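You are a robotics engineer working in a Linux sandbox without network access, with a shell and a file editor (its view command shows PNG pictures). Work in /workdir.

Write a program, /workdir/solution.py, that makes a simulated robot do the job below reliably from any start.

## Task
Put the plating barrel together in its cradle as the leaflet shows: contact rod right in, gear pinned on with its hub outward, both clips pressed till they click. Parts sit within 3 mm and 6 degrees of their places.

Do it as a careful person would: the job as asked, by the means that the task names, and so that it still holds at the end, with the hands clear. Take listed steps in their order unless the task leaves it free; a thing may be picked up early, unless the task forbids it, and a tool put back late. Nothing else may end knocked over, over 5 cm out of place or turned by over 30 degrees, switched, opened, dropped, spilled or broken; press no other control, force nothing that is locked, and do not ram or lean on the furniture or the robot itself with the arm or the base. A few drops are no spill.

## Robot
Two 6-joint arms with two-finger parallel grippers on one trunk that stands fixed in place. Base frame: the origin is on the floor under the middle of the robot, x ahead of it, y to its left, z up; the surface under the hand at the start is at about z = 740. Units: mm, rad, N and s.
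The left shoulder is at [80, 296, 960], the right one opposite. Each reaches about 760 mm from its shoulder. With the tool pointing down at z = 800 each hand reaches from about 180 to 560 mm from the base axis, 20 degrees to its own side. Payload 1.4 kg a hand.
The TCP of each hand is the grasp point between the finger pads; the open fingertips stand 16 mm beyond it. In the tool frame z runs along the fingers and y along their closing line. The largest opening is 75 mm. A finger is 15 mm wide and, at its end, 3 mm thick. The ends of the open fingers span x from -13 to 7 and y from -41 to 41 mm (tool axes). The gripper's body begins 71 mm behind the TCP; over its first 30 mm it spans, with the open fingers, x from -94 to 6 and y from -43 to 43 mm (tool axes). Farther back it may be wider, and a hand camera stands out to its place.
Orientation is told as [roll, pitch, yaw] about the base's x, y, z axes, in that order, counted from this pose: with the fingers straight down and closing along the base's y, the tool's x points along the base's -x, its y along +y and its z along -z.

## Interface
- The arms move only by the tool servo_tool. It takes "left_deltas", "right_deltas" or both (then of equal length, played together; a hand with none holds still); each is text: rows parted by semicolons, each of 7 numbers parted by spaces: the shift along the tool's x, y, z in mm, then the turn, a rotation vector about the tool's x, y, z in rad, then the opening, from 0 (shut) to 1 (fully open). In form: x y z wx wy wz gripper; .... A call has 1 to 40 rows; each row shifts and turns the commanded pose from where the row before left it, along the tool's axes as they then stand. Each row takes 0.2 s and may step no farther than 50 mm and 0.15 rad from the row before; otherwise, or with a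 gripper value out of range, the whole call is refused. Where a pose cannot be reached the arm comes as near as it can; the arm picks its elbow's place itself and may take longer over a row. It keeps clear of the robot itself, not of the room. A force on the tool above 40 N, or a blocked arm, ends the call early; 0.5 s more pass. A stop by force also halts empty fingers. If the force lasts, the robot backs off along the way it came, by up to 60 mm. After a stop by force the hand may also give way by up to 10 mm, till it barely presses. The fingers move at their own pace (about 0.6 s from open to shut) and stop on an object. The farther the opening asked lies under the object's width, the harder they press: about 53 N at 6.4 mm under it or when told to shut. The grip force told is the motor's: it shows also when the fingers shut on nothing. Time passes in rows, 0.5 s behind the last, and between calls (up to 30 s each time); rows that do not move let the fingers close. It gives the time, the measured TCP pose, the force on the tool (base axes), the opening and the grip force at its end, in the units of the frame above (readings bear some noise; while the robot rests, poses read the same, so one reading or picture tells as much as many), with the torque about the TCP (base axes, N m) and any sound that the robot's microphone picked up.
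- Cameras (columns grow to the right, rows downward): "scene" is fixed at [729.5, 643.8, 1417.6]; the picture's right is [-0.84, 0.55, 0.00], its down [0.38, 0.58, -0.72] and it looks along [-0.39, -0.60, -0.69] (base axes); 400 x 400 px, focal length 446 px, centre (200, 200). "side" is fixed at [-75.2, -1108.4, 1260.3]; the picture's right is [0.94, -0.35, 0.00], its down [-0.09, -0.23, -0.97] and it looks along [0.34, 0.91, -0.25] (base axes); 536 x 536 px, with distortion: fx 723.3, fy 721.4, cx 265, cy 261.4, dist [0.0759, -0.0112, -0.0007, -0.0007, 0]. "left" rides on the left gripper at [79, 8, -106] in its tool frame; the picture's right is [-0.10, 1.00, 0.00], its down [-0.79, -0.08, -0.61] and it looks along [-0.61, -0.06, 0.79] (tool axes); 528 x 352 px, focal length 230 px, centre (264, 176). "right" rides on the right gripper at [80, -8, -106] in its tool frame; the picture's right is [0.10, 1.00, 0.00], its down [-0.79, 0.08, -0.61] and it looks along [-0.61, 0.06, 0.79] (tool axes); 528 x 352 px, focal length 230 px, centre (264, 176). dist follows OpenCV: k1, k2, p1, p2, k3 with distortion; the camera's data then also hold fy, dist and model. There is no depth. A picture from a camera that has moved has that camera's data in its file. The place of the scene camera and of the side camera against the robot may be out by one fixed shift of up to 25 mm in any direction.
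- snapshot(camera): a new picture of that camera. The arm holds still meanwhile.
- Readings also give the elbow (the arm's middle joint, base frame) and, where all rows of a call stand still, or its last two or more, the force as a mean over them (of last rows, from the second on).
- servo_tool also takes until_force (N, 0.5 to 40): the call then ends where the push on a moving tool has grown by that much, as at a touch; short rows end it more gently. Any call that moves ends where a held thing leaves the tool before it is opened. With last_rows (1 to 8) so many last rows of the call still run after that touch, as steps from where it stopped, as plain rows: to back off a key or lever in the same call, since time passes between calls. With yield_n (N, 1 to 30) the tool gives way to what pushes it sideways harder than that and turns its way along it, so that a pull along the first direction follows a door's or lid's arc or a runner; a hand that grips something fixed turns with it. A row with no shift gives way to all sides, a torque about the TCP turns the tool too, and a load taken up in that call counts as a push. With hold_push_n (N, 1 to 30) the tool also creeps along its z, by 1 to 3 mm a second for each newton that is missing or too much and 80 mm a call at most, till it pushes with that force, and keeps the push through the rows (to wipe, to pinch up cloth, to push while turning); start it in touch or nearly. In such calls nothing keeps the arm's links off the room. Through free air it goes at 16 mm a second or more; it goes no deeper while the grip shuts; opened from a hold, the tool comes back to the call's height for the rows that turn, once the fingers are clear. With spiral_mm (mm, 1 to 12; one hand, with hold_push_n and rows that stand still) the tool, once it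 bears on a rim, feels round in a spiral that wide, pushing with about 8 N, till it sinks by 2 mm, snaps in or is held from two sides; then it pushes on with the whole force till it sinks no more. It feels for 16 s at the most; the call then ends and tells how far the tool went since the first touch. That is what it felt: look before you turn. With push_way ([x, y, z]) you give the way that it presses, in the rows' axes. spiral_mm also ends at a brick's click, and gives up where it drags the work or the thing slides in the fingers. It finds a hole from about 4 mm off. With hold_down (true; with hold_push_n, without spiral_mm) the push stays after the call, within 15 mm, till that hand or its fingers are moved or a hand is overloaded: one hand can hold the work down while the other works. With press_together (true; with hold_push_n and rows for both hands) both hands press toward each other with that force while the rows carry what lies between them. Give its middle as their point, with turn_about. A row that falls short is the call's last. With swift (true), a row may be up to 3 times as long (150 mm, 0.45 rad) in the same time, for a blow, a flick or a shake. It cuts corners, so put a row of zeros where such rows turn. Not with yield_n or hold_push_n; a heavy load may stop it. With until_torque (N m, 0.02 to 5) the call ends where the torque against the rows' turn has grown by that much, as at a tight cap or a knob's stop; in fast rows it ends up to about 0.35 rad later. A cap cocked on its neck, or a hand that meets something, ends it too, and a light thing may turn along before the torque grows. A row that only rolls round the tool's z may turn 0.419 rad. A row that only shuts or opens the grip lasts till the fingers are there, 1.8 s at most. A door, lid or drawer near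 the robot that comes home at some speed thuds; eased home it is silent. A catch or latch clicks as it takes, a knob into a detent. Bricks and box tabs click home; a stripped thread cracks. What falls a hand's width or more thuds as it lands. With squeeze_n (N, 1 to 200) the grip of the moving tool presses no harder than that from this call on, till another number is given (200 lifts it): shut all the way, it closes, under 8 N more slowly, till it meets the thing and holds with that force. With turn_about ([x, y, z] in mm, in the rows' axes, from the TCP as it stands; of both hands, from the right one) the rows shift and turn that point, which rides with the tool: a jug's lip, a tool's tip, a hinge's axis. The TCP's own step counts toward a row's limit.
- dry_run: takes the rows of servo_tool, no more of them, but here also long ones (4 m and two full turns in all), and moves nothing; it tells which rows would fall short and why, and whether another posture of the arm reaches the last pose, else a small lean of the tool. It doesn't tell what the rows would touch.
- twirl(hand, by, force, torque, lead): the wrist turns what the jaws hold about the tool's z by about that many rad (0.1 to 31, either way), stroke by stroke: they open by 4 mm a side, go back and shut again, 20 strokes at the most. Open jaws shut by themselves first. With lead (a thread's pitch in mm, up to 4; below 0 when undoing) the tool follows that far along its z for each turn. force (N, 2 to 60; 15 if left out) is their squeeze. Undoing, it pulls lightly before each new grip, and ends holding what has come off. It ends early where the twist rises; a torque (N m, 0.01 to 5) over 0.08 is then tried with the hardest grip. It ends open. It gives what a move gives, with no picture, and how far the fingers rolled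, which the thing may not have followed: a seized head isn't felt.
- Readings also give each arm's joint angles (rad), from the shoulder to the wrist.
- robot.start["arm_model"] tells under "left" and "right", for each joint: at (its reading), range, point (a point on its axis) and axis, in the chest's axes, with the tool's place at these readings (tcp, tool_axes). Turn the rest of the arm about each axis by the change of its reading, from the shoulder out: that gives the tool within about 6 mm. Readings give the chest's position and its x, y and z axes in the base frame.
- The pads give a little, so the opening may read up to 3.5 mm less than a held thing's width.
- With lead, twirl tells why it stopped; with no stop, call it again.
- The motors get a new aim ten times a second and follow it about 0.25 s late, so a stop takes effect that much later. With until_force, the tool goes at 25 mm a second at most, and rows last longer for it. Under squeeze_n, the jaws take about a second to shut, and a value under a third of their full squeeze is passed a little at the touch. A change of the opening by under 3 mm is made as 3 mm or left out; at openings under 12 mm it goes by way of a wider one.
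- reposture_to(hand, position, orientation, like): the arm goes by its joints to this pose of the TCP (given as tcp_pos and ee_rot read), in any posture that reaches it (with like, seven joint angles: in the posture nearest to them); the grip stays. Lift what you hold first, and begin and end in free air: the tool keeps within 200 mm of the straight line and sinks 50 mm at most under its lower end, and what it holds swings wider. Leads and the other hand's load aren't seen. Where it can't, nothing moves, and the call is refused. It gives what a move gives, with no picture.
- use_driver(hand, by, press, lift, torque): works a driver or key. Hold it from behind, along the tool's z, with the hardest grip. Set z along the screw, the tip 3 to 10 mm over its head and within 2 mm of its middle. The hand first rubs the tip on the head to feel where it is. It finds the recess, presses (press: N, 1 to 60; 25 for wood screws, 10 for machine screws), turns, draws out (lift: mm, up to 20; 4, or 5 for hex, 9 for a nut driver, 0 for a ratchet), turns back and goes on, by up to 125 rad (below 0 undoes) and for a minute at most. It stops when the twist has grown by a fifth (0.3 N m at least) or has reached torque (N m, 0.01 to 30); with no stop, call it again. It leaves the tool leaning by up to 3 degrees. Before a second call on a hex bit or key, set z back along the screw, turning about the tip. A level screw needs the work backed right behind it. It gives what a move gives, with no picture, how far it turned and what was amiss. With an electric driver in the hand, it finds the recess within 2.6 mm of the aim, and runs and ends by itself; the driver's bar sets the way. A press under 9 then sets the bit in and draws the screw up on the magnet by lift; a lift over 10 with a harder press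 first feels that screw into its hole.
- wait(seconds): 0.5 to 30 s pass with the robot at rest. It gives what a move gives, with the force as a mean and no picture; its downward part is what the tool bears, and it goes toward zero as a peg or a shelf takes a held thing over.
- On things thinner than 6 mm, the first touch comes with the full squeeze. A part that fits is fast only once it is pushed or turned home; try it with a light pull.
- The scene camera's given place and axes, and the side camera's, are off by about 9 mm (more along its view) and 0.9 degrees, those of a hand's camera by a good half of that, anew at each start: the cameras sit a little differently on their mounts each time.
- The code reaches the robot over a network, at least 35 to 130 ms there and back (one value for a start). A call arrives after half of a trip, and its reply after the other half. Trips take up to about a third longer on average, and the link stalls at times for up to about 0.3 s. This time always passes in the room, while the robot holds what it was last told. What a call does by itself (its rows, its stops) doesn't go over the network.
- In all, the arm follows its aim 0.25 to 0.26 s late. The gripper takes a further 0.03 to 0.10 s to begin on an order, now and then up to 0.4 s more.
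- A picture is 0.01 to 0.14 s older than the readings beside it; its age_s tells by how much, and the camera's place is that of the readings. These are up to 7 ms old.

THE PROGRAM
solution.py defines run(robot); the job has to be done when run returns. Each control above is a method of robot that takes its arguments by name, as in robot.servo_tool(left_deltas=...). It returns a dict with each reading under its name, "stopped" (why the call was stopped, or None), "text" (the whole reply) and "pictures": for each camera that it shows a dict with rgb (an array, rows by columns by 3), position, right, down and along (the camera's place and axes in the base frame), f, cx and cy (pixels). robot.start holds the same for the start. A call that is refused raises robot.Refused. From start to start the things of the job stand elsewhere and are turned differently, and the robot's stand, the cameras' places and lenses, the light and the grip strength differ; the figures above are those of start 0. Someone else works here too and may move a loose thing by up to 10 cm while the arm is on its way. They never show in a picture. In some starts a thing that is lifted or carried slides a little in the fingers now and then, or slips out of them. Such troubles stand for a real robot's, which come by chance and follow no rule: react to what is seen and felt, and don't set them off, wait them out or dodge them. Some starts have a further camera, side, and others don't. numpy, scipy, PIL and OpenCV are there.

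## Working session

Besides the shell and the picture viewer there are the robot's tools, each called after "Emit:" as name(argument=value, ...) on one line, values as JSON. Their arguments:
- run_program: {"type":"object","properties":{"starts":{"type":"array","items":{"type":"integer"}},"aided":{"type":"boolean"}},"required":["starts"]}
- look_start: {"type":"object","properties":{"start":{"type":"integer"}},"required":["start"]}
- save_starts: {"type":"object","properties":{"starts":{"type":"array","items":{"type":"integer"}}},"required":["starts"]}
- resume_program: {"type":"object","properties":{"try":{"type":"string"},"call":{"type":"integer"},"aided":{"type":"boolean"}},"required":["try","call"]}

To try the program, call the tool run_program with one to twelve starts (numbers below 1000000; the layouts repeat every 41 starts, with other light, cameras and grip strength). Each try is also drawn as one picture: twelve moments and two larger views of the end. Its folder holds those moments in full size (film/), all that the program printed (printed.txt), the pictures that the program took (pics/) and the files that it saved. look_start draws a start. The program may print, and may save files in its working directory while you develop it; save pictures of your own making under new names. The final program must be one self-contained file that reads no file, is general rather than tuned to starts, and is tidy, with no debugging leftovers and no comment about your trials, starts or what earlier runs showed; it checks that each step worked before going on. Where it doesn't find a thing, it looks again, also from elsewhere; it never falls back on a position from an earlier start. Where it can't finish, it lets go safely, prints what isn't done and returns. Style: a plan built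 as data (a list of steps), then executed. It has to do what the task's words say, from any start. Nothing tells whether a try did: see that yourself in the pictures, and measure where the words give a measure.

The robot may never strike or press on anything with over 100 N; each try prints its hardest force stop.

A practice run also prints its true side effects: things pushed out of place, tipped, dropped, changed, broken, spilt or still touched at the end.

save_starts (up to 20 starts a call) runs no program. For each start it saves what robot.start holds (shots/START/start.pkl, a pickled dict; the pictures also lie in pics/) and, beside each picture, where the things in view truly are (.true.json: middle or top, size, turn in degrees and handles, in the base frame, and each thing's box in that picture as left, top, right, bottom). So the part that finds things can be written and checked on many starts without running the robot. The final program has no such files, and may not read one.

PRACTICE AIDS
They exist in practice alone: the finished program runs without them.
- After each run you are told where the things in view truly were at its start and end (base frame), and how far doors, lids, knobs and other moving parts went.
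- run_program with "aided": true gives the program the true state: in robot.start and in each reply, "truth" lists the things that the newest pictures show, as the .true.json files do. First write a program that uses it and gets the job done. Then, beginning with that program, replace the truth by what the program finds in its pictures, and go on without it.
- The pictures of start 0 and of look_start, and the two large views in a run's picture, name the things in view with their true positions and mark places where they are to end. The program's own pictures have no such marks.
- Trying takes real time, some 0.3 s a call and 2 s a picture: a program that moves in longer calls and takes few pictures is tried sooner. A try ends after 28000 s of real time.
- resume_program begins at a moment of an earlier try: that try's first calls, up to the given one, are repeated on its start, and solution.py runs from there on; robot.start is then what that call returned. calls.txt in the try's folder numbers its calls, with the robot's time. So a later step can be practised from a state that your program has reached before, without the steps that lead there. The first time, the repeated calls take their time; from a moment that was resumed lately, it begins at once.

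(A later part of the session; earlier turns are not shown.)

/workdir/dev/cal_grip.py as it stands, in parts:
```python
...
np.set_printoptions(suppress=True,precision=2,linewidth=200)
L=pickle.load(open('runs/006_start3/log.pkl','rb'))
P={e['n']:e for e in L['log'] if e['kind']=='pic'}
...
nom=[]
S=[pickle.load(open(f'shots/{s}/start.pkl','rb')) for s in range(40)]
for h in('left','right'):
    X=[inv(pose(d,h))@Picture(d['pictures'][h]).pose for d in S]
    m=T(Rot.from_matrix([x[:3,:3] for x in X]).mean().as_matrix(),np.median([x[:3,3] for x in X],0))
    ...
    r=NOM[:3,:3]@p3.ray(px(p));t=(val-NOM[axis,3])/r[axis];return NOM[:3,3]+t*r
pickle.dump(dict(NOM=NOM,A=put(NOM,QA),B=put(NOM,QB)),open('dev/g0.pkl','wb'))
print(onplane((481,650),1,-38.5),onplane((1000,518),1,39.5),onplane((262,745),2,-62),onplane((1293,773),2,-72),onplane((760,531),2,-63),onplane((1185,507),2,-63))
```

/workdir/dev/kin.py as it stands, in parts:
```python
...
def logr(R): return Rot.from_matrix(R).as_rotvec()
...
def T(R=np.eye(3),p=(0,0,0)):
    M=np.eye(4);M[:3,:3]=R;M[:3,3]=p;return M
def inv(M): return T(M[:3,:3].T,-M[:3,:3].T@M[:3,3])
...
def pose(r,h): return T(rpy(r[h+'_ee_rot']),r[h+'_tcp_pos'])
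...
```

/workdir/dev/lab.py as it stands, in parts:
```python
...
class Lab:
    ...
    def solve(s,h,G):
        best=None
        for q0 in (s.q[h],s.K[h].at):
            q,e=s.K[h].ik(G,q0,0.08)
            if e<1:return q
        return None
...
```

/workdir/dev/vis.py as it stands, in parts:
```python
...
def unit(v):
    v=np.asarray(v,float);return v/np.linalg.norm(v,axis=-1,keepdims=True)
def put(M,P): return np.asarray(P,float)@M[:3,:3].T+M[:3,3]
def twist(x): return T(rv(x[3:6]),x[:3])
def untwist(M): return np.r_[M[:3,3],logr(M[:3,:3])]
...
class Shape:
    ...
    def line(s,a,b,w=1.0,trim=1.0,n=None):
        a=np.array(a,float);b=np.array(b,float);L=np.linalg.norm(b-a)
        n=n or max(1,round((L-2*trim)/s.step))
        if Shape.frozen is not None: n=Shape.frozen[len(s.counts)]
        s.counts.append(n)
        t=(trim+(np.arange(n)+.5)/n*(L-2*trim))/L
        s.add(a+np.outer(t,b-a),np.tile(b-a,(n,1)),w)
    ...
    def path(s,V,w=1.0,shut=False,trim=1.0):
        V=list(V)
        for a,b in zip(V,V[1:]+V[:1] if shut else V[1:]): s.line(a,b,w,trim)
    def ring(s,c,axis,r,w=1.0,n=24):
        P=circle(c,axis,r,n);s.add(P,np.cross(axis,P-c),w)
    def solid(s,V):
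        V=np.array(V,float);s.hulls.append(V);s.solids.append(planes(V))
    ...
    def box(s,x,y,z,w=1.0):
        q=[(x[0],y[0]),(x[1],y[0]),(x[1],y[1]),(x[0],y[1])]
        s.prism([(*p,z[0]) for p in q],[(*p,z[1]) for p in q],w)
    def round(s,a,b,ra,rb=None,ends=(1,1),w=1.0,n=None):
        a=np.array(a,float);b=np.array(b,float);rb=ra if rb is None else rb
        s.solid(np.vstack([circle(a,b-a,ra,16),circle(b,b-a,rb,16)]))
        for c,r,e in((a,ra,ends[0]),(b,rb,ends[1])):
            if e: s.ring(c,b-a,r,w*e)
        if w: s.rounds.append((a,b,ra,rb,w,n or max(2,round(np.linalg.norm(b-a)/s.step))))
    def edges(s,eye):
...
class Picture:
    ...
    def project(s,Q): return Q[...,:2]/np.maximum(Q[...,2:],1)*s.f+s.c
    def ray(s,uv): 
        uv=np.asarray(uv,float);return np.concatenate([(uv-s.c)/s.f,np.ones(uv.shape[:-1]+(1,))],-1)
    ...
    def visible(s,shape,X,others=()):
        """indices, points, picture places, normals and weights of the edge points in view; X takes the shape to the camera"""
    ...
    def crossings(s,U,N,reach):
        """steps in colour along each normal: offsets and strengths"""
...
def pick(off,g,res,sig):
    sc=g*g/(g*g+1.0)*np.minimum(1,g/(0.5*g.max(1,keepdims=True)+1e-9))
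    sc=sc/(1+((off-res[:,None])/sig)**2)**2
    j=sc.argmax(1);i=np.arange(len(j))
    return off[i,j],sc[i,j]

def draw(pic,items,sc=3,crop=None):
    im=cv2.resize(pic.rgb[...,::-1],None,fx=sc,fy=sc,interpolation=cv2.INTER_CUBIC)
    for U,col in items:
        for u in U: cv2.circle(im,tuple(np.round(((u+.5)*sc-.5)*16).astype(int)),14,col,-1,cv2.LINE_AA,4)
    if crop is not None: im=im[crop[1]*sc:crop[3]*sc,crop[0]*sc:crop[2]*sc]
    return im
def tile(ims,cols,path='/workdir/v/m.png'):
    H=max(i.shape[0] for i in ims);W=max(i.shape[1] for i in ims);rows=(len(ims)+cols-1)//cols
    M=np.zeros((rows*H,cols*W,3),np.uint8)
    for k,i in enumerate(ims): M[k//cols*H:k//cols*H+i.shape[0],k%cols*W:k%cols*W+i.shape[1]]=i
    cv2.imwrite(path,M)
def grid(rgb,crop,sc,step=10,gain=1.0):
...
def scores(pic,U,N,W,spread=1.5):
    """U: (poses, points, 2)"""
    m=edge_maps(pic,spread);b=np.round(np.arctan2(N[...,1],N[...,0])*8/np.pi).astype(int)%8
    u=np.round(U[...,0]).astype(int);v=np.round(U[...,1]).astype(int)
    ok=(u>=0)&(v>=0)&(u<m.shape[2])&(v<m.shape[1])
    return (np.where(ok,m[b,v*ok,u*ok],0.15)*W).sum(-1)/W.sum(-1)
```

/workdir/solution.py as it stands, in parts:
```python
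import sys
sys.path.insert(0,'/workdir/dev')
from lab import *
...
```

```bash
cd /workdir && cat > dev/cal_grip2.py <<'E'
import sys;sys.path.insert(0,'dev')
from vis import *
import pickle
np.set_printoptions(suppress=True,precision=2,linewidth=200)
L=pickle.load(open('runs/006_start3/log.pkl','rb'))
P={e['n']:e for e in L['log'] if e['kind']=='pic'}
g=pickle.load(open('dev/g0.pkl','rb'));NOM=g['NOM'];A=g['A'];B=g['B']
p3=Picture(P[3]['pic'])
def px(p): return (np.array(p,float)+.5)/4-.5+[90,140]
def onplane(p,axis,val):
    r=NOM[:3,:3]@p3.ray(px(p));t=(val-NOM[axis,3])/r[axis];return NOM[:3,3]+t*r
paths=[(-1,[A[0],A[1],A[2],A[3],A[4],onplane((240,723),2,-59.4)]),
       (-1,[onplane((472,87),1,-36.4),A[5],A[6],onplane((482,620),1,-38)]),
       (1,[B[0],B[1],B[2],onplane((1290,348),0,1.2),onplane((1345,405),0,1.2),B[4],onplane((1449,570),0,-0.7)]),
       (1,[onplane((1445,590),2,-68.3),onplane((1310,752),2,-68.3)]),
       (1,[onplane((945,48),1,39.2),B[6],B[7],onplane((996,495),1,40)]),
       (1,[onplane((775,530),0,0),onplane((985,519),0,0)]),
       (1,[onplane((728,560),0,-1),onplane((729,635),0,-1)]),
       (0,[onplane((495,652),2,-66),onplane((715,645),2,-66)])]
V=np.vstack([p for _,p in paths]);side=np.concatenate([[s]*len(p) for s,p in paths]);V[:,1]-=side*37.5
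seg=[];o=0
for s,p in paths:
    seg+=[(o+i,o+i+1) for i in range(len(p)-1)];o+=len(p)
M=[];Dm=[]
for a,b in seg:
    Ln=np.linalg.norm(V[a]-V[b]);n=max(1,int(Ln/2.5))
    for t in (np.arange(n)+.5)/n:
        if n>3: t=.08+.84*t
        r=np.zeros(len(V));r[a]=1-t;r[b]=t;M.append(r);r=np.zeros(len(V));r[a]=-1;r[b]=1;Dm.append(r)
M=np.array(M);Dm=np.array(Dm);sd=M@side
def flip(p):
    p=dict(p);p['rgb']=p['rgb'][:,::-1].copy();return p
views=[]
for s in range(40):
    d=pickle.load(open(f'shots/{s}/start.pkl','rb'))
    views.append((2*s,Picture(d['pictures']['left']),d['left_gripper_width'],1))
    views.append((2*s+1,Picture(flip(d['pictures']['right'])),d['right_gripper_width'],1))
for n in(3,5,7,9): views.append((6,Picture(P[n]['pic']),P[n]['r']['left_gripper_width'],3))
for n in(13,15,17,19): views.append((7,Picture(flip(P[n]['pic'])),P[n]['r']['right_gripper_width'],3))
def pts(V,w): return M@V+np.outer(sd,[0,w/2,0])
def proj(pic,X,V,w):
    Pp=pts(V,w);U=pic.project(put(X,Pp));t=unit(pic.project(put(X,Pp+unit(Dm@V)))-U)
    return Pp,U,np.c_[-t[:,1],t[:,0]]
X=[None]*80
gr=np.array(np.meshgrid(np.arange(-9,9.1,.75),np.arange(-9,9.1,.75),np.arange(-20,18.1,1.5))).reshape(3,-1).T
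for c,pic,w,_ in views[:80]:
    Pp,U,N=proj(pic,inv(NOM),V,w);Q=put(inv(NOM),Pp)[::2]
    sc=scores(pic,pic.project(Q[None]+gr[:,None]),N[::2],np.ones(len(Q)));X[c]=T(p=gr[sc.argmax()])@inv(NOM)
    pic.__dict__.pop(('maps',1.5))
V0=V.copy();nv=V.size
for it,sig in enumerate([3,2,2,1.5,1,1,.7,.7,.5,.5,.5,.5]):
    H=np.zeros((nv+480,)*2);b=np.zeros(nv+480);st=[]
    for c,pic,w,wt in views:
        Pp,U,N=proj(pic,X[c],V,w);off,gg=pic.crossings(U,N,4);r,sc=pick(off,gg,np.zeros(len(U)),sig)
        if w<70:
            rack=px((0,525))[1]
            sc=sc*~((sd==0)|((sd<0)&(U[:,1]>268))|((sd>0)&(U[:,1]>268)))
            if w<10: sc=sc*(np.abs(Pp[:,1])>1.2)*(Pp[:,0]>-3)
        Q=put(X[c],Pp);dU=pic.f/Q[:,2:]*np.c_[N,-(N*Q[:,:2]).sum(1)/Q[:,2]]
        Jc=np.c_[dU,np.cross(Q,dU)];Jv=(M[:,:,None]*(dU@X[c][:3,:3])[:,None,:]).reshape(len(U),-1)
        Jf=np.c_[Jv,Jc];ix=np.r_[np.arange(nv),nv+6*c+np.arange(6)];W=sc*wt/0.4**2
        H[np.ix_(ix,ix)]+=Jf.T@(Jf*W[:,None]);b[ix]+=Jf.T@(W*r);st.append(((np.abs(r)<1)&(sc>.1)).mean())
    for c in range(80):
        e=untwist(X[c]@NOM);ix=nv+6*c+np.arange(6);w=1/np.array([3,3,6,.008,.008,.008])**2
        H[ix,ix]+=w;b[ix]-=w*e
    ix=np.arange(nv);w=1/(0.01 if it<2 else 4.0)**2;H[ix,ix]+=w;b[ix]-=w*(V-V0).ravel()
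    for a_,b_ in seg:
        d=unit(V[b_]-V[a_])
        for k in(a_,b_):
            H[3*k:3*k+3,3*k:3*k+3]+=np.outer(d,d)*5
    dx=np.linalg.solve(H,b);V=V+dx[:nv].reshape(-1,3)
    X=[twist(dx[nv+6*c:nv+6*c+6])@X[c] for c in range(80)]
    print(it,np.mean(st),np.min(st),np.abs(dx[:nv]).max())
E=np.array([untwist(x@NOM) for x in X]);E[:,3:]*=57.3
print(E[0::2].mean(0),E[1::2].mean(0),E.std(0),np.abs(E).max(0));print(E[6],E[7])
o=0
for s,p in paths: print((s,np.round(V[o:o+len(p)],1).tolist()));o+=len(p)
pickle.dump(dict(V=V,X=X),open('dev/g1.pkl','wb'))
k=np.argsort(st[:80])[:4].tolist()+[80,85];print(k)
tile([draw(views[i][1],[(proj(views[i][1],X[views[i][0]],V,views[i][2])[1],(0,0,255))],2,(60,120,470,352)) for i in k],2)
E
time python3 dev/cal_grip2.py
```

```text
0 0.6619318181818182 0.029069767441860465 0.19470823557991515
1 0.8740089852008456 0.005813953488372093 0.024517217618487405
2 0.8866939746300211 0.005813953488372093 6.626054079523187
3 0.9147727272727273 0.023255813953488372 3.893613568283854
4 0.9248150105708245 0.22093023255813954 3.546195349796359
5 0.9248150105708245 0.21511627906976744 0.6461711770378564
6 0.9158958773784356 0.22674418604651161 0.6915982362793275
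7 0.9139799154334038 0.20348837209302326 0.373286457111513
8 0.8668736786469343 0.13953488372093023 0.46208525072232376
9 0.8652219873150105 0.12209302325581395 0.4983170272663643
10 0.8637684989429175 0.11627906976744186 0.3154760451730448
11 0.8629096194503171 0.10465116279069768 0.7605502850547035
[-0.87  0.44 -2.55  0.03  0.27 -0.03] [ 0.36 -1.14 -1.31 -0.02 -0.31  0.  ] [2.84 3.33 6.57 0.31 0.46 0.28] [ 7.05  9.84 15.58  0.75  1.18  0.72]
[0.63 3.15 1.56 0.48 0.4  0.22] [ 2.25  3.63  9.63  0.35 -0.47 -0.03]
(-1, [[-1.9, -2.4, 21.2], [6.4, -0.6, 17.2], [5.4, -6.9, -11.4], [3.8, -25.9, -52.1], [5.2, -24.6, -60.8], [-43.2, -24.6, -60.8]])
(-1, [[0.1, -1.1, 19.2], [-8.4, -1.0, 18.5], [-21.4, -0.9, 3.3], [-60.0, -3.7, -39.2]])
(1, [[5.8, 2.2, 10.7], [7.1, 0.6, 16.5], [6.7, 6.1, -13.3], [5.6, 21.1, -46.5], [4.7, 22.8, -51.0], [4.1, 23.2, -63.0], [3.7, 23.6, -68.2]])
(1, [[-3.3, 24.5, -67.9], [-38.7, 24.7, -67.8]])
(1, [[0.1, 0.0, 18.0], [-7.5, 0.2, 18.7], [-18.2, 0.0, 6.7], [-51.0, 2.3, -28.8]])
(1, [[5.9, -30.4, -63.0], [6.0, -11.5, -63.0]])
(1, [[2.6, -35.9, -63.7], [1.5, -35.7, -70.3]])
(0, [[-2.1, -20.7, -69.1], [-2.0, 0.7, -69.2]])
[57, 46, 48, 43, 80, 85]
real	0m10.602s
user	0m11.074s
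sys	0m1.343s
```

View /workdir/v/m.png

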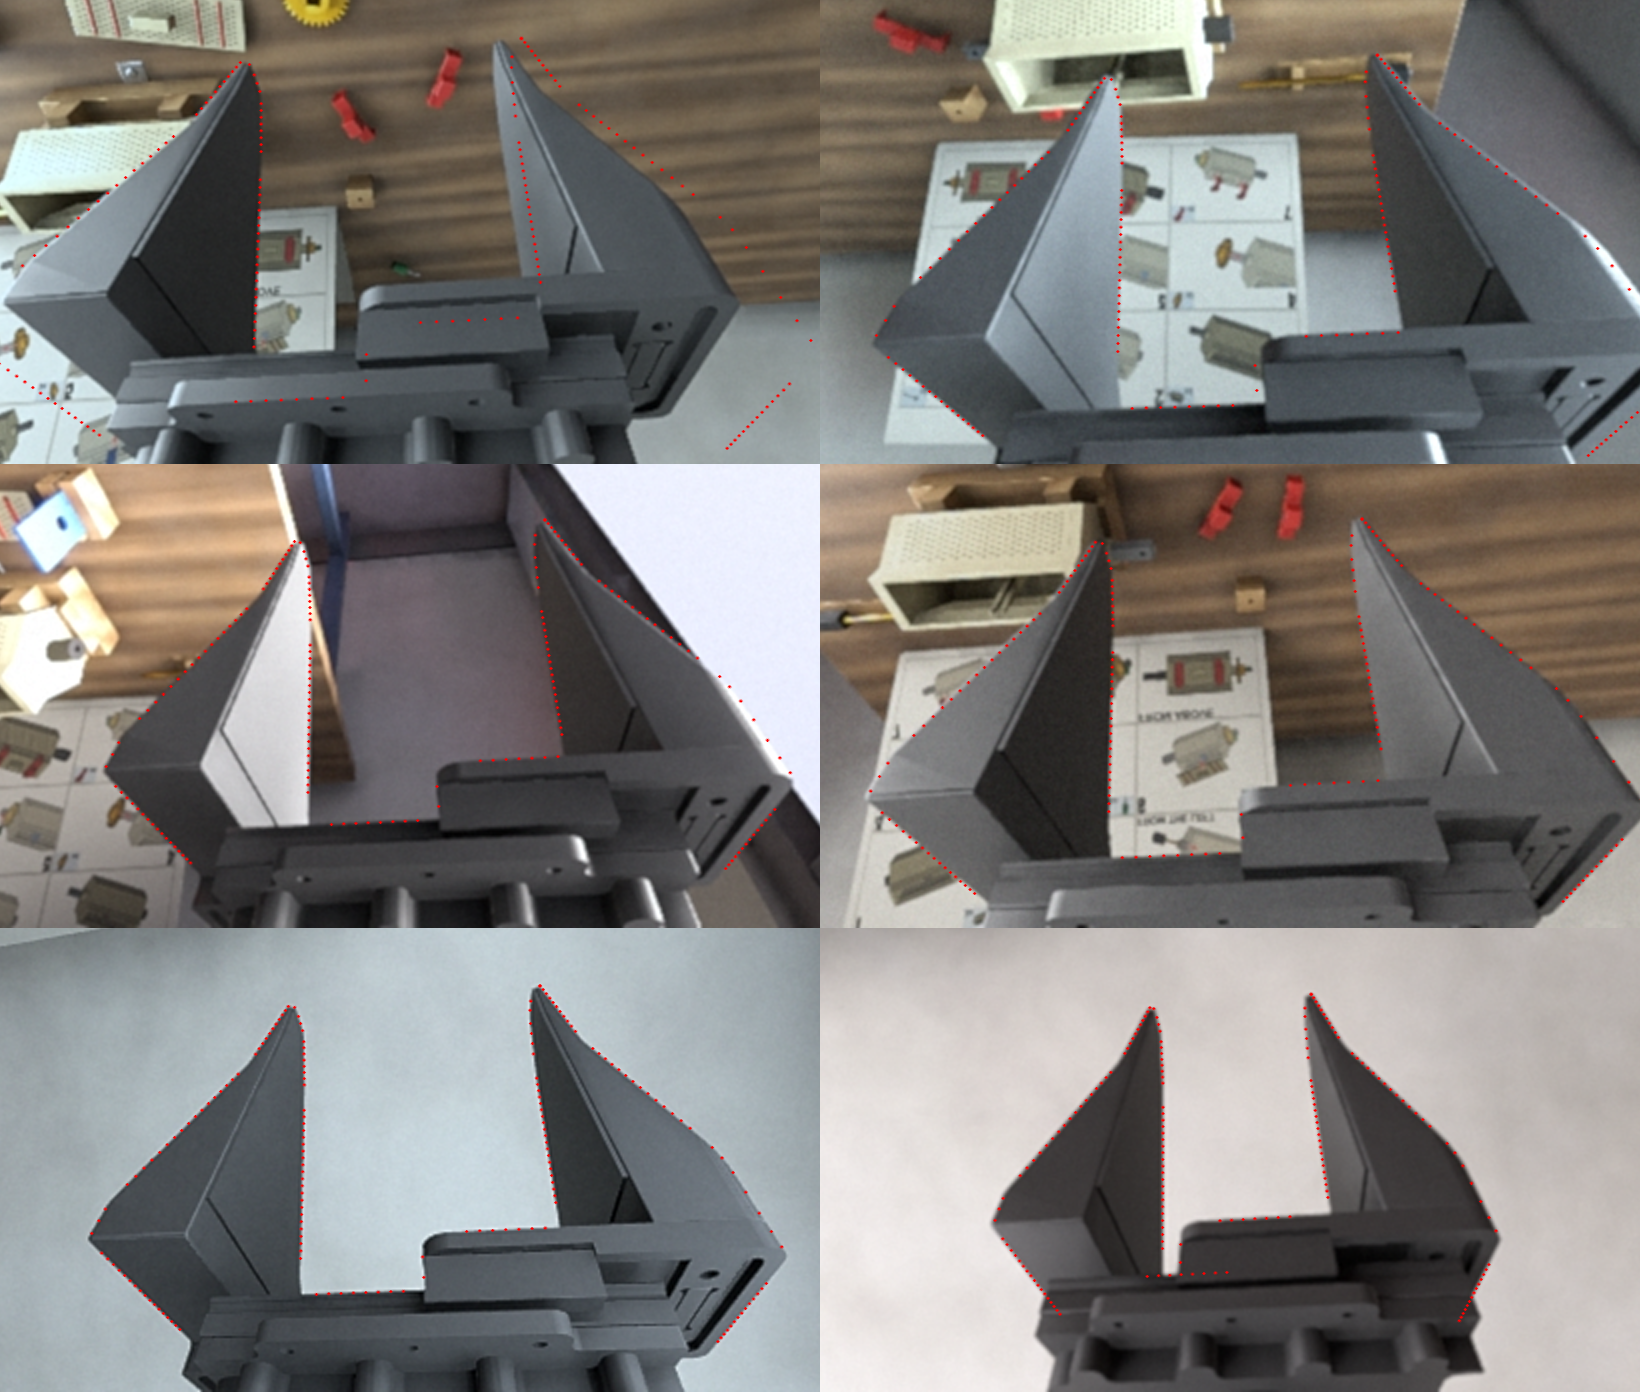

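```bash
cd /workdir && python3 - <<'E'
s=open('dev/cal_grip2.py').read()
a=s.index('paths=[');b=s.index('seg=[]')
s=s[:a]+'''O=[[6.7,0.9,15.5],[6.1,6.4,-12],[5.2,21.1,-44]];I=[[0,0.3,18],[-8,0.5,18.3],[-19.5,0.4,5.3],[-51,2.7,-29]]
m=lambda P:[[p[0],-p[1],p[2]] for p in P]
paths=[(-1,m(O)),(-1,m(I)),(1,O),(1,I),(-1,[[4,-25.3,-53],[5.2,-24.2,-60.4]]),(-1,[[3,-24.2,-60.8],[-40,-24.2,-60.8]]),
 (1,[[4.7,23.2,-52],[3.8,23.9,-67]]),(1,[[-3.3,24.9,-67.9],[-38.7,25.1,-67.8]]),(1,[[5.9,-30,-63],[6,-11,-63]]),(1,[[2.6,-35.5,-63.7],[1.5,-35.3,-70.3]]),(0,[[-2.1,-20.3,-69.1],[-2,0.7,-69.2]])]
V=np.vstack([p for _,p in paths]).astype(float);side=np.concatenate([[s]*len(p) for s,p in paths])
'''+s[b:]
s=s.replace("    dx=np.linalg.solve(H,b)","""    for k in range(7):
        for ax,sg in enumerate((1,-1,1)):
            r=np.zeros(len(b));r[3*k+ax]=1;r[3*(k+7)+ax]=-sg;H+=1e4*np.outer(r,r);b-=1e4*r*(r[:nv]@V.ravel())
    dx=np.linalg.solve(H,b)""").replace("(0.01 if it<2 else 4.0)","(0.01 if it<2 else 1.0)").replace("np.outer(d,d)*5","np.outer(d,d)*50")
s=s.replace("W=sc*wt/0.4**2","W=sc*wt/0.4**2*(it<3 or c not in bad)").replace("V0=V.copy()","bad=[];V0=V.copy()").replace("    print(it,","    bad=[c for c in range(80) if st[c]<0.7]\n    print(it,bad,")
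open('dev/cal_grip3.py','w').write(s)
E
python3 dev/cal_grip3.py
```

```text
0 [3, 5, 6, 9, 10, 12, 20, 22, 23, 26, 30, 33, 34, 37, 41, 43, 46, 47, 50, 51, 55, 56, 57, 67] 0.7367306606437041 0.18633540372670807 0.05255746077352312
1 [57] 0.9095143986448335 0.14906832298136646 0.014105713426758764
2 [57] 0.9191840767927725 0.16770186335403728 0.9762141563655
3 [57] 0.9255364201016376 0.2360248447204969 0.21710191584066363
4 [57] 0.9227837380011291 0.11180124223602485 0.3501366354404697
5 [57] 0.9209486166007905 0.11801242236024845 0.27029724079320955
6 [57] 0.9136787125917561 0.10559006211180125 0.19779140261738556
7 [57] 0.9092320722755506 0.11180124223602485 0.2602266429706933
8 [57] 0.8628599661208356 0.08695652173913043 0.17282079621892021
9 [57] 0.862012987012987 0.08074534161490683 0.19235818131218335
10 [57] 0.861518915866742 0.07453416149068323 0.17543202280733336
11 [57] 0.8628599661208356 0.08695652173913043 0.1170527005322567
[ 0.18  0.54 -2.32 -0.03 -0.2  -0.01] [ 1.   -0.97 -0.74 -0.06 -0.58  0.  ] [2.67 3.32 6.5  0.32 0.44 0.28] [ 7.21 10.09 15.33  0.72  1.24  0.62]
[ 1.62  3.1   1.93  0.3  -0.07  0.35] [ 2.82  3.48 10.03  0.11 -0.77  0.05]
(-1, [[5.1, -2.4, 15.8], [6.0, -6.7, -12.0], [6.2, -20.1, -44.5]])
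(-1, [[0.0, -0.4, 18.0], [-7.9, -0.6, 18.4], [-19.3, -0.4, 4.9], [-50.2, -2.5, -29.7]])
(1, [[5.1, 2.4, 15.8], [6.0, 6.7, -12.0], [6.2, 20.1, -44.5]])
(1, [[0.0, 0.4, 18.0], [-7.9, 0.6, 18.4], [-19.3, 0.4, 4.9], [-50.2, 2.4, -29.7]])
(-1, [[3.7, -26.2, -53.3], [6.1, -24.0, -60.2]])
(-1, [[3.0, -24.3, -60.8], [-40.0, -24.3, -60.7]])
(1, [[4.5, 23.3, -52.0], [4.1, 23.5, -67.0]])
(1, [[-3.3, 24.6, -68.1], [-38.7, 24.6, -68.2]])
(1, [[6.3, -30.0, -63.1], [6.5, -11.0, -63.3]])
(1, [[2.4, -36.1, -63.7], [1.8, -35.7, -70.4]])
(0, [[-1.7, -20.3, -69.1], [-1.5, 0.7, -69.4]])
[57, 43, 46, 39, 80, 85]
```

```bash
cd /workdir && cat >> dev/vis.py <<'E'

FINGER_OUT=[(5.1,2.4,15.8),(6.0,6.7,-12.0),(6.2,20.1,-44.5)]
FINGER_IN=[(0.0,0.4,18.0),(-7.9,0.6,18.4),(-19.3,0.4,4.9),(-50.2,2.4,-29.7)]
NOM=np.array([[-0.0973,-0.7872,-0.609,79.47],[0.9953,-0.0771,-0.0595,7.66],[-0.0001,-0.6119,0.791,-106.42],[0,0,0,1.0]])
NOM[:3,:3]=Rot.from_matrix(NOM[:3,:3]).as_matrix()
def gripper(hand,width):
    s=Shape(2.5);m=1 if hand=='left' else -1
    def at(side,P): return (np.array(P,float)+[0,side*width/2,0])*[1,m,1]
    for side in(-1,1):
        f=np.array([1,side,1])
        s.path(at(side,FINGER_OUT*f));s.path(at(side,FINGER_IN*f))
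        s.solid(at(side,np.array([(6,0,17.5),(6,2.4,17.5),(-8,0,18.4),(-8,2.4,18.4),(6,0,-12),(6,6.7,-12),(-34.5,0.5,-12),(-34.5,6.7,-12)])*f))
        s.solid(at(side,np.array([(6,0,-12),(6,6.7,-12),(-34.5,0.5,-12),(-34.5,6.7,-12),(6,25,-53),(6,3,-61),(6,25,-61),(-80,3,-61),(-80,22,-61),(-60,2,-40)])*f))
    s.solid(at(1,[(x,y,z) for x in(6.4,-45) for y in(-36,25) for z in(-61.5,-74)]))
    s.solid(at(0,[(x,y,z) for x in(-1,-88) for y in(-45,45) for z in(-68,-100)]))
    s.path(at(-1,[(3.7,-26.2,-53.3),(6.1,-24.0,-60.2)]));s.path(at(-1,[(3.0,-24.3,-60.8),(-40,-24.3,-60.7)]))
    s.path(at(1,[(4.5,23.3,-52),(4.1,23.5,-67)]));s.path(at(1,[(-3.3,24.6,-68.1),(-38.7,24.6,-68.2)]))
    s.path(at(1,[(6.3,-30,-63.1),(6.5,-11,-63.3)]));s.path(at(1,[(2.4,-36.1,-63.7),(1.8,-35.7,-70.4)]))
    s.path(at(0,[(-1.7,-20.3,-69.1),(-1.5,0.7,-69.4)]))
    return s

def jac(pic,X,P,N):
    """how the picture place of P moves along N for a small shift and turn in the shape's own frame"""
    Q=put(X,P);d=(pic.f/Q[:,2:]*np.c_[N,-(N*Q[:,:2]).sum(1)/Q[:,2]])@X[:3,:3]
    return np.c_[d,np.cross(P,d)]
def fit(pic,shape,X,X0,prior,others=(),sigs=(2.5,1.5,1,.7,.5)):
    for sig in sigs:
        k,P,U,N,W=pic.visible(shape,X,others)
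        if len(k)<6: return X,np.zeros((6,6)),0,0
        off,g=pic.crossings(U,N,max(2.5,np.ceil(2*sig)));Jm=jac(pic,X,P,N)
        e=untwist(inv(X0)@X);dx=np.zeros(6)
        for _ in range(3):
            r,sc=pick(off,g,Jm@dx,sig);w=W*sc/(0.25+sig*sig*0.5)
            H=Jm.T@(Jm*w[:,None]);dx=np.linalg.solve(H+prior,Jm.T@(w*r)-prior@e)
        X=X@twist(dx)
    return X,H,(W*sc).sum()/W.sum(),W.sum()
def sure(*sd): return np.diag(1/np.array(sd,float)**2)
def sweep(pic,shape,X,reach,others=(),top=4):
    """turn the view by up to reach pixels to where the edges agree"""
    k,P,U,N,W=pic.visible(shape,X,others)
    if len(k)<6: return []
    o=np.arange(-reach,reach+1,1.5);G=np.stack(np.meshgrid(o,o),-1).reshape(-1,2)
    Q=put(X,P);c=Q.mean(0);D=np.c_[G*c[2]/pic.f,np.zeros(len(G))]
    sc=scores(pic,pic.project(Q+D[:,None]),N,W);out=[]
    for _ in range(top):
        j=sc.argmax();out.append(T(p=D[j])@X);sc[np.abs(G-G[j]).max(1)<4]=-1
    return out
E
cat > dev/shapes.py <<'E'
from vis import *
DR=dict(a=40,b=46.2,s=23.1,L=75,cw=23.1,top=52,iw=20,il=70,rb=10,yb=95,bore=3.5,rs=10,ys=85,h=6,ye=121,yp=111,rp=2.5)
def drum(p):
    g=type('P',(),p);s=Shape(4.0)
    sec=[(-g.s,-g.a),(g.s,-g.a),(g.b,0),(g.cw,g.a),(g.cw,g.top),(-g.cw,g.top),(-g.cw,g.a),(-g.b,0)]
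    at=lambda y,S:[(x,y,z) for x,z in S]
    hexa=[sec[i] for i in(0,1,2,3,6,7)]
    s.solid(at(-g.L,hexa)+at(g.L,hexa));s.solid(at(-g.L,sec[3:7])+at(g.L,sec[3:7]))
    for y in(-g.L,g.L): s.path(at(y,sec),shut=True)
    for x,z in sec: s.line((x,-g.L,z),(x,g.L,z))
    s.path([(-g.iw,-g.il,g.top),(g.iw,-g.il,g.top),(g.iw,g.il,g.top),(-g.iw,g.il,g.top)],shut=True)
    s.step=2.0
    s.round((0,g.L,0),(0,g.yb,0),g.rb,n=8);s.ring((0,g.yb,0),(0,1,0),g.bore,n=12)
    s.round((0,-g.L,0),(0,-g.ys,0),g.rs,ends=(0,0.5),w=0.5,n=3)
    s.box((-g.h,g.h),(-g.ye,-g.ys),(-g.h,g.h));s.ring((0,-g.yp,g.h),(0,0,1),g.rp,n=8)
    s.step=3.0
    s.box((-48,48),(-88,88),(-68,-42),0)
    for y in(-1,1):
        s.box((-30,30),(y*76,y*86),(-45,-28),0)
        for x in(-1,1): s.box((x*24,x*46),(y*45,y*68),(-45,-16),0)
    return s
E
cat > dev/cal.py <<'E'
import sys;sys.path.insert(0,'/workdir/dev')
from vis import *
import pickle
np.set_printoptions(suppress=True,precision=2,linewidth=200)
MIR=np.diag([1,-1,1,1.]);MX=np.diag([-1,1,1,1.])
def mount(pic,h,w):
    N0=NOM if h=='left' else MIR@NOM@MX
    s=gripper(h,w);s.solids=[];X0=inv(N0)
    k,P,U,N,W=pic.visible(s,X0)
    gr=np.array(np.meshgrid(np.arange(-12,12.1,1),np.arange(-12,12.1,1),np.arange(-22,22.1,2))).reshape(3,-1).T
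    Q=put(X0,P);sc=scores(pic,pic.project(Q[None,::2]+gr[:,None]),N[::2],W[::2])
    pr=sure(8,8,8,.008,.008,.008)
    X,H,q,n=fit(pic,s,T(p=gr[sc.argmax()])@X0,X0,pr)
    return inv(X),q,N0
def load(run):
    L=pickle.load(open(run+'/log.pkl','rb'));V={}
    for e in L['log']:
        if e['kind']=='pic':
            p=Picture(e['pic']);p.h=e['h'];p.r=e['r'];p.tag=e['tag'];p.n=e['n'];p.truth=e.get('truth');V[e['n']]=p
    return L,V
def refine(build,par,views,free,sd=3.0,its=(1.5,1,1,.7,.5,.5,.5),hard={}):
    """views: dicts with pic, X, X0, prior, others"""
    par=dict(par);p0=dict(par);nf=len(free)
    for sig in its:
        Shape.frozen=None;S=build(par);Shape.frozen=S.counts
        Sd=[build({**par,f:par[f]+0.05}) for f in free];Shape.frozen=None
        H=np.eye(nf)/sd**2;b=-np.array([par[f]-p0[f] for f in free])/sd**2;keep=[]
        for v in views:
            pic,X=v['pic'],v['X'];k,P,U,N,W=pic.visible(S,X,v['others']);eye=inv(X)[:3,3]
            off,g=pic.crossings(U,N,3);r,sc=pick(off,g,np.zeros(len(k)),sig);w=W*sc/0.3
            Jm=jac(pic,X,P,N);Jp=np.array([((d.edges(eye)[0][k]-P)*Jm[:,:3]).sum(1)/0.05 for d in Sd]).T.reshape(len(k),nf)
            A=Jm.T@(Jm*w[:,None])+v['prior'];B=Jm.T@(Jp*w[:,None]);c=Jm.T@(w*r)-v['prior']@untwist(inv(v['X0'])@X)
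            Ai=np.linalg.inv(A);H+=Jp.T@(Jp*w[:,None])-B.T@Ai@B;b+=Jp.T@(w*r)-B.T@Ai@c;keep.append((Ai,B,c));v['q']=(W*sc).sum()/W.sum();v['U']=U;v['sc']=sc
        dp=np.linalg.solve(H,b)
        for f,d in zip(free,dp): par[f]+=d
        for v,(Ai,B,c) in zip(views,keep): v['X']=v['X']@twist(Ai@(c-B@dp));v['cov']=Ai
    print({f:(round(float(par[f]),2),round(float(s),2)) for f,s in zip(free,np.sqrt(np.diag(np.linalg.inv(H))))});print([round(v['q'],2) for v in views])
    return par
def show(views,cols=2,sc=3,pad=15):
    ims=[]
    for v in views:
        U=v['U'];lo=np.maximum(0,U.min(0)-pad).astype(int);hi=(U.max(0)+pad).astype(int)
        ims.append(draw(v['pic'],[(U[v['sc']>.3],(0,200,0)),(U[v['sc']<=.3],(0,0,255))],sc,(*lo,*hi)))
    tile(ims,cols)
E
cat > dev/cal_drum.py <<'E'
from cal import *
from shapes import *
L6,V6=load('runs/006_start3');L,V=load('runs/005_start3')
MT={}
for h,n in(('left',3),('right',13)):
    m,q,N0=mount(V6[n],h,75);MT[h]=(m,N0);print(h,q,untwist(inv(N0)@m))
pickle.dump(MT,open('dev/mt3.pkl','wb'))
D=T(p=[445,100,808]);S=drum(DR);views=[]
for n in(3,7,10,14,18,22,26,65,69,73,85):
    p=V[n];m,N0=MT[p.h];C=p.pose@inv(N0)@m;X0=inv(C)@D
    oth=[(gripper(p.h,75),inv(m),1.5)];pr=sure(15,15,15,.1,.1,.1)
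    res=[fit(p,S,X,X0,pr,oth,(4,3,2,1.5,1,.7)) for X in sweep(p,S,X0,24,oth,8)]
    X,H,q,nn=max(res,key=lambda r:r[2]);print(n,[round(r[2],2) for r in res])
    views.append(dict(pic=p,X=X,X0=X0,prior=pr,others=oth))
par=refine(drum,DR,views,[k for k in DR if k!='L'])
for v in views:
    E=inv(D@inv(v['X0']))@D@inv(v['X']);R=(D@inv(v['X0']))[:3,:3];print(v['pic'].n,R@E[:3,3],np.degrees(R@logr(E[:3,:3])),np.sqrt(np.diag(v['cov']))*[1,1,1,57,57,57])
pickle.dump((par,[(v['pic'].n,v['X']) for v in views]),open('dev/drum1.pkl','wb'))
show([views[i] for i in(0,1,2,4,6,7,8,9,3)],3,2)
E
cd /workdir && time python3 dev/cal_drum.py
```

```text
left 0.7852028061887849 [-1.32 -3.1  -1.95 -0.   -0.   -0.  ]
right 0.5280744248943343 [  1.9   -3.73 -10.03  -0.    -0.01  -0.  ]
3 [np.float64(0.45), np.float64(0.54), np.float64(0.51), np.float64(0.43), np.float64(0.56), np.float64(0.51), np.float64(0.22), np.float64(0.51)]
7 [np.float64(0.18), np.float64(0.17), np.float64(0.17), np.float64(0.18), np.float64(0.2), np.float64(0.18), np.float64(0.16), np.float64(0.17)]
10 [np.float64(0.18), np.float64(0.16), np.float64(0.16), np.float64(0.16), np.float64(0.14), np.float64(0.2), np.float64(0.16), np.float64(0.15)]
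14 [np.float64(0.41), np.float64(0.4), np.float64(0.4), np.float64(0.39), np.float64(0.41), np.float64(0.25), np.float64(0.38), np.float64(0.22)]
18 [np.float64(0.5), np.float64(0.32), np.float64(0.5), np.float64(0.31), np.float64(0.32), np.float64(0.52), np.float64(0.38), np.float64(0.23)]
22 [np.float64(0.18), np.float64(0.18), np.float64(0.18), np.float64(0.18), np.float64(0.21), np.float64(0.14), np.float64(0.17), np.float64(0.16)]
26 [np.float64(0.16), np.float64(0.18), np.float64(0.18), np.float64(0.16), np.float64(0.16), np.float64(0.25), np.float64(0.16), np.float64(0.17)]
65 [np.float64(0.44), np.float64(0.44), np.float64(0.41), np.float64(0.44), np.float64(0.44), np.float64(0.44), np.float64(0.32), np.float64(0.34)]
69 [np.float64(0.43), np.float64(0.43), np.float64(0.43), np.float64(0.37), np.float64(0.42), np.float64(0.42), np.float64(0.2), np.float64(0.17)]
73 [np.float64(0.39), np.float64(0.38), np.float64(0.19), np.float64(0.39), np.float64(0.18), np.float64(0.23), np.float64(0.29), np.float64(0.19)]
85 [np.float64(0.41), np.float64(0.34), np.float64(0.41), np.float64(0.21), np.float64(0.28), np.float64(0.17), np.float64(0.41), np.float64(0.41)]
{'a': (40.19, 0.22), 'b': (46.22, 0.09), 's': (22.33, 0.25), 'cw': (22.72, 0.06), 'top': (52.32, 0.11), 'iw': (19.98, 0.09), 'il': (69.8, 0.16), 'rb': (10.48, 0.07), 'yb': (95.91, 0.15), 'bore': (2.94, 0.11), 'rs': (9.59, 0.36), 'ys': (86.25, 0.29), 'h': (6.18, 0.05), 'ye': (120.57, 0.2), 'yp': (112.73, 0.3), 'rp': (1.92, 0.17)}
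[np.float64(0.57), np.float64(0.15), np.float64(0.15), np.float64(0.43), np.float64(0.59), np.float64(0.18), np.float64(0.23), np.float64(0.41), np.float64(0.43), np.float64(0.34), np.float64(0.38)]
3 [  5.06 -12.95   8.83] [ 4.17 -1.54 -5.94] [0.06 0.15 0.24 0.19 0.09 0.06]
7 [1.4  5.77 4.11] [ 0.34  1.05 -1.43] [0.16 0.15 0.37 0.18 0.19 0.1 ]
10 [ 0.41 -6.33 -6.86] [1.36 3.09 2.12] [0.37 0.25 0.22 0.27 0.23 0.41]
14 [17.92 -4.24  1.3 ] [ 2.26  1.93 -5.21] [0.11 0.28 0.22 0.13 0.15 0.08]
18 [ 10.25  -2.06 -15.33] [-2.99 -2.5  -4.19] [0.19 0.42 0.11 0.09 0.27 0.13]
22 [-0.69 12.41 -3.52] [ 0.14  0.24 -4.97] [0.17 0.15 0.2  0.13 0.2  0.1 ]
26 [ 2.29 10.62 -0.61] [ 3.87  1.56 -4.42] [0.2  0.13 0.14 0.1  0.15 0.12]
65 [ 5.25 -2.01  2.3 ] [-2.12 -0.52  1.84] [0.19 0.46 0.21 0.12 0.25 0.12]
69 [-1.62 -5.25  0.94] [-2.73 -1.49  0.58] [0.27 0.39 0.29 0.19 0.31 0.17]
73 [-5.49 -4.82 -1.74] [-2.93 -1.9   1.24] [0.16 0.11 0.1  0.07 0.11 0.11]
85 [ 0.7  -6.42  5.7 ] [-3.15 -0.99  0.22] [0.78 0.77 0.18 0.14 0.34 0.27]
real	0m4.252s
user	0m4.176s
sys	0m0.228s
```

View /workdir/v/m.png

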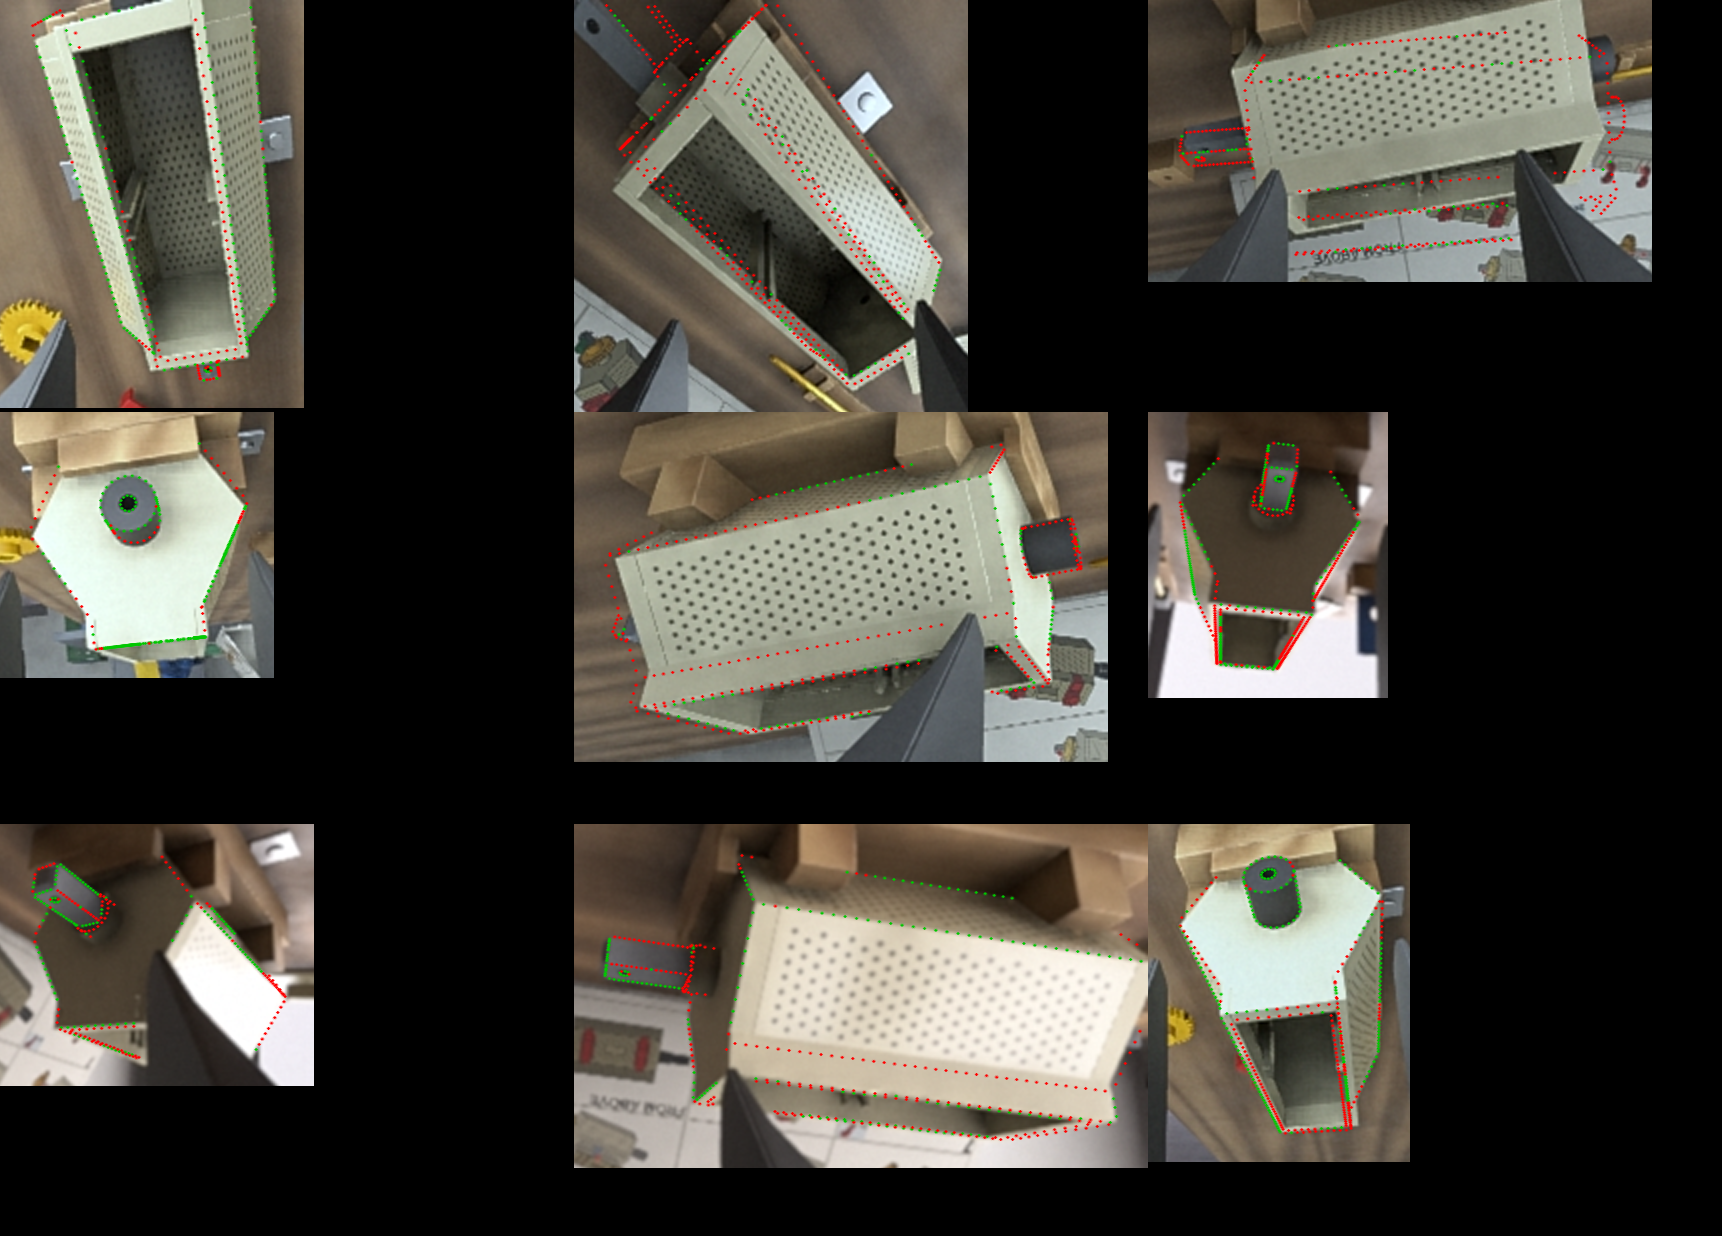

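```bash
cd /workdir && python3 - <<'E'
import sys;sys.path.insert(0,'dev')
from cal import *
L,V=load('runs/005_start3')
tile([grid(V[18].rgb,(200,50,340,220),5),grid(V[3].rgb,(180,0,330,195),5)],2,'v/m1.png')
tile([grid(V[26].rgb,(10,20,290,230),4),grid(V[7].rgb,(140,0,420,205),4)],1)
E
```

```text
(no output)
```

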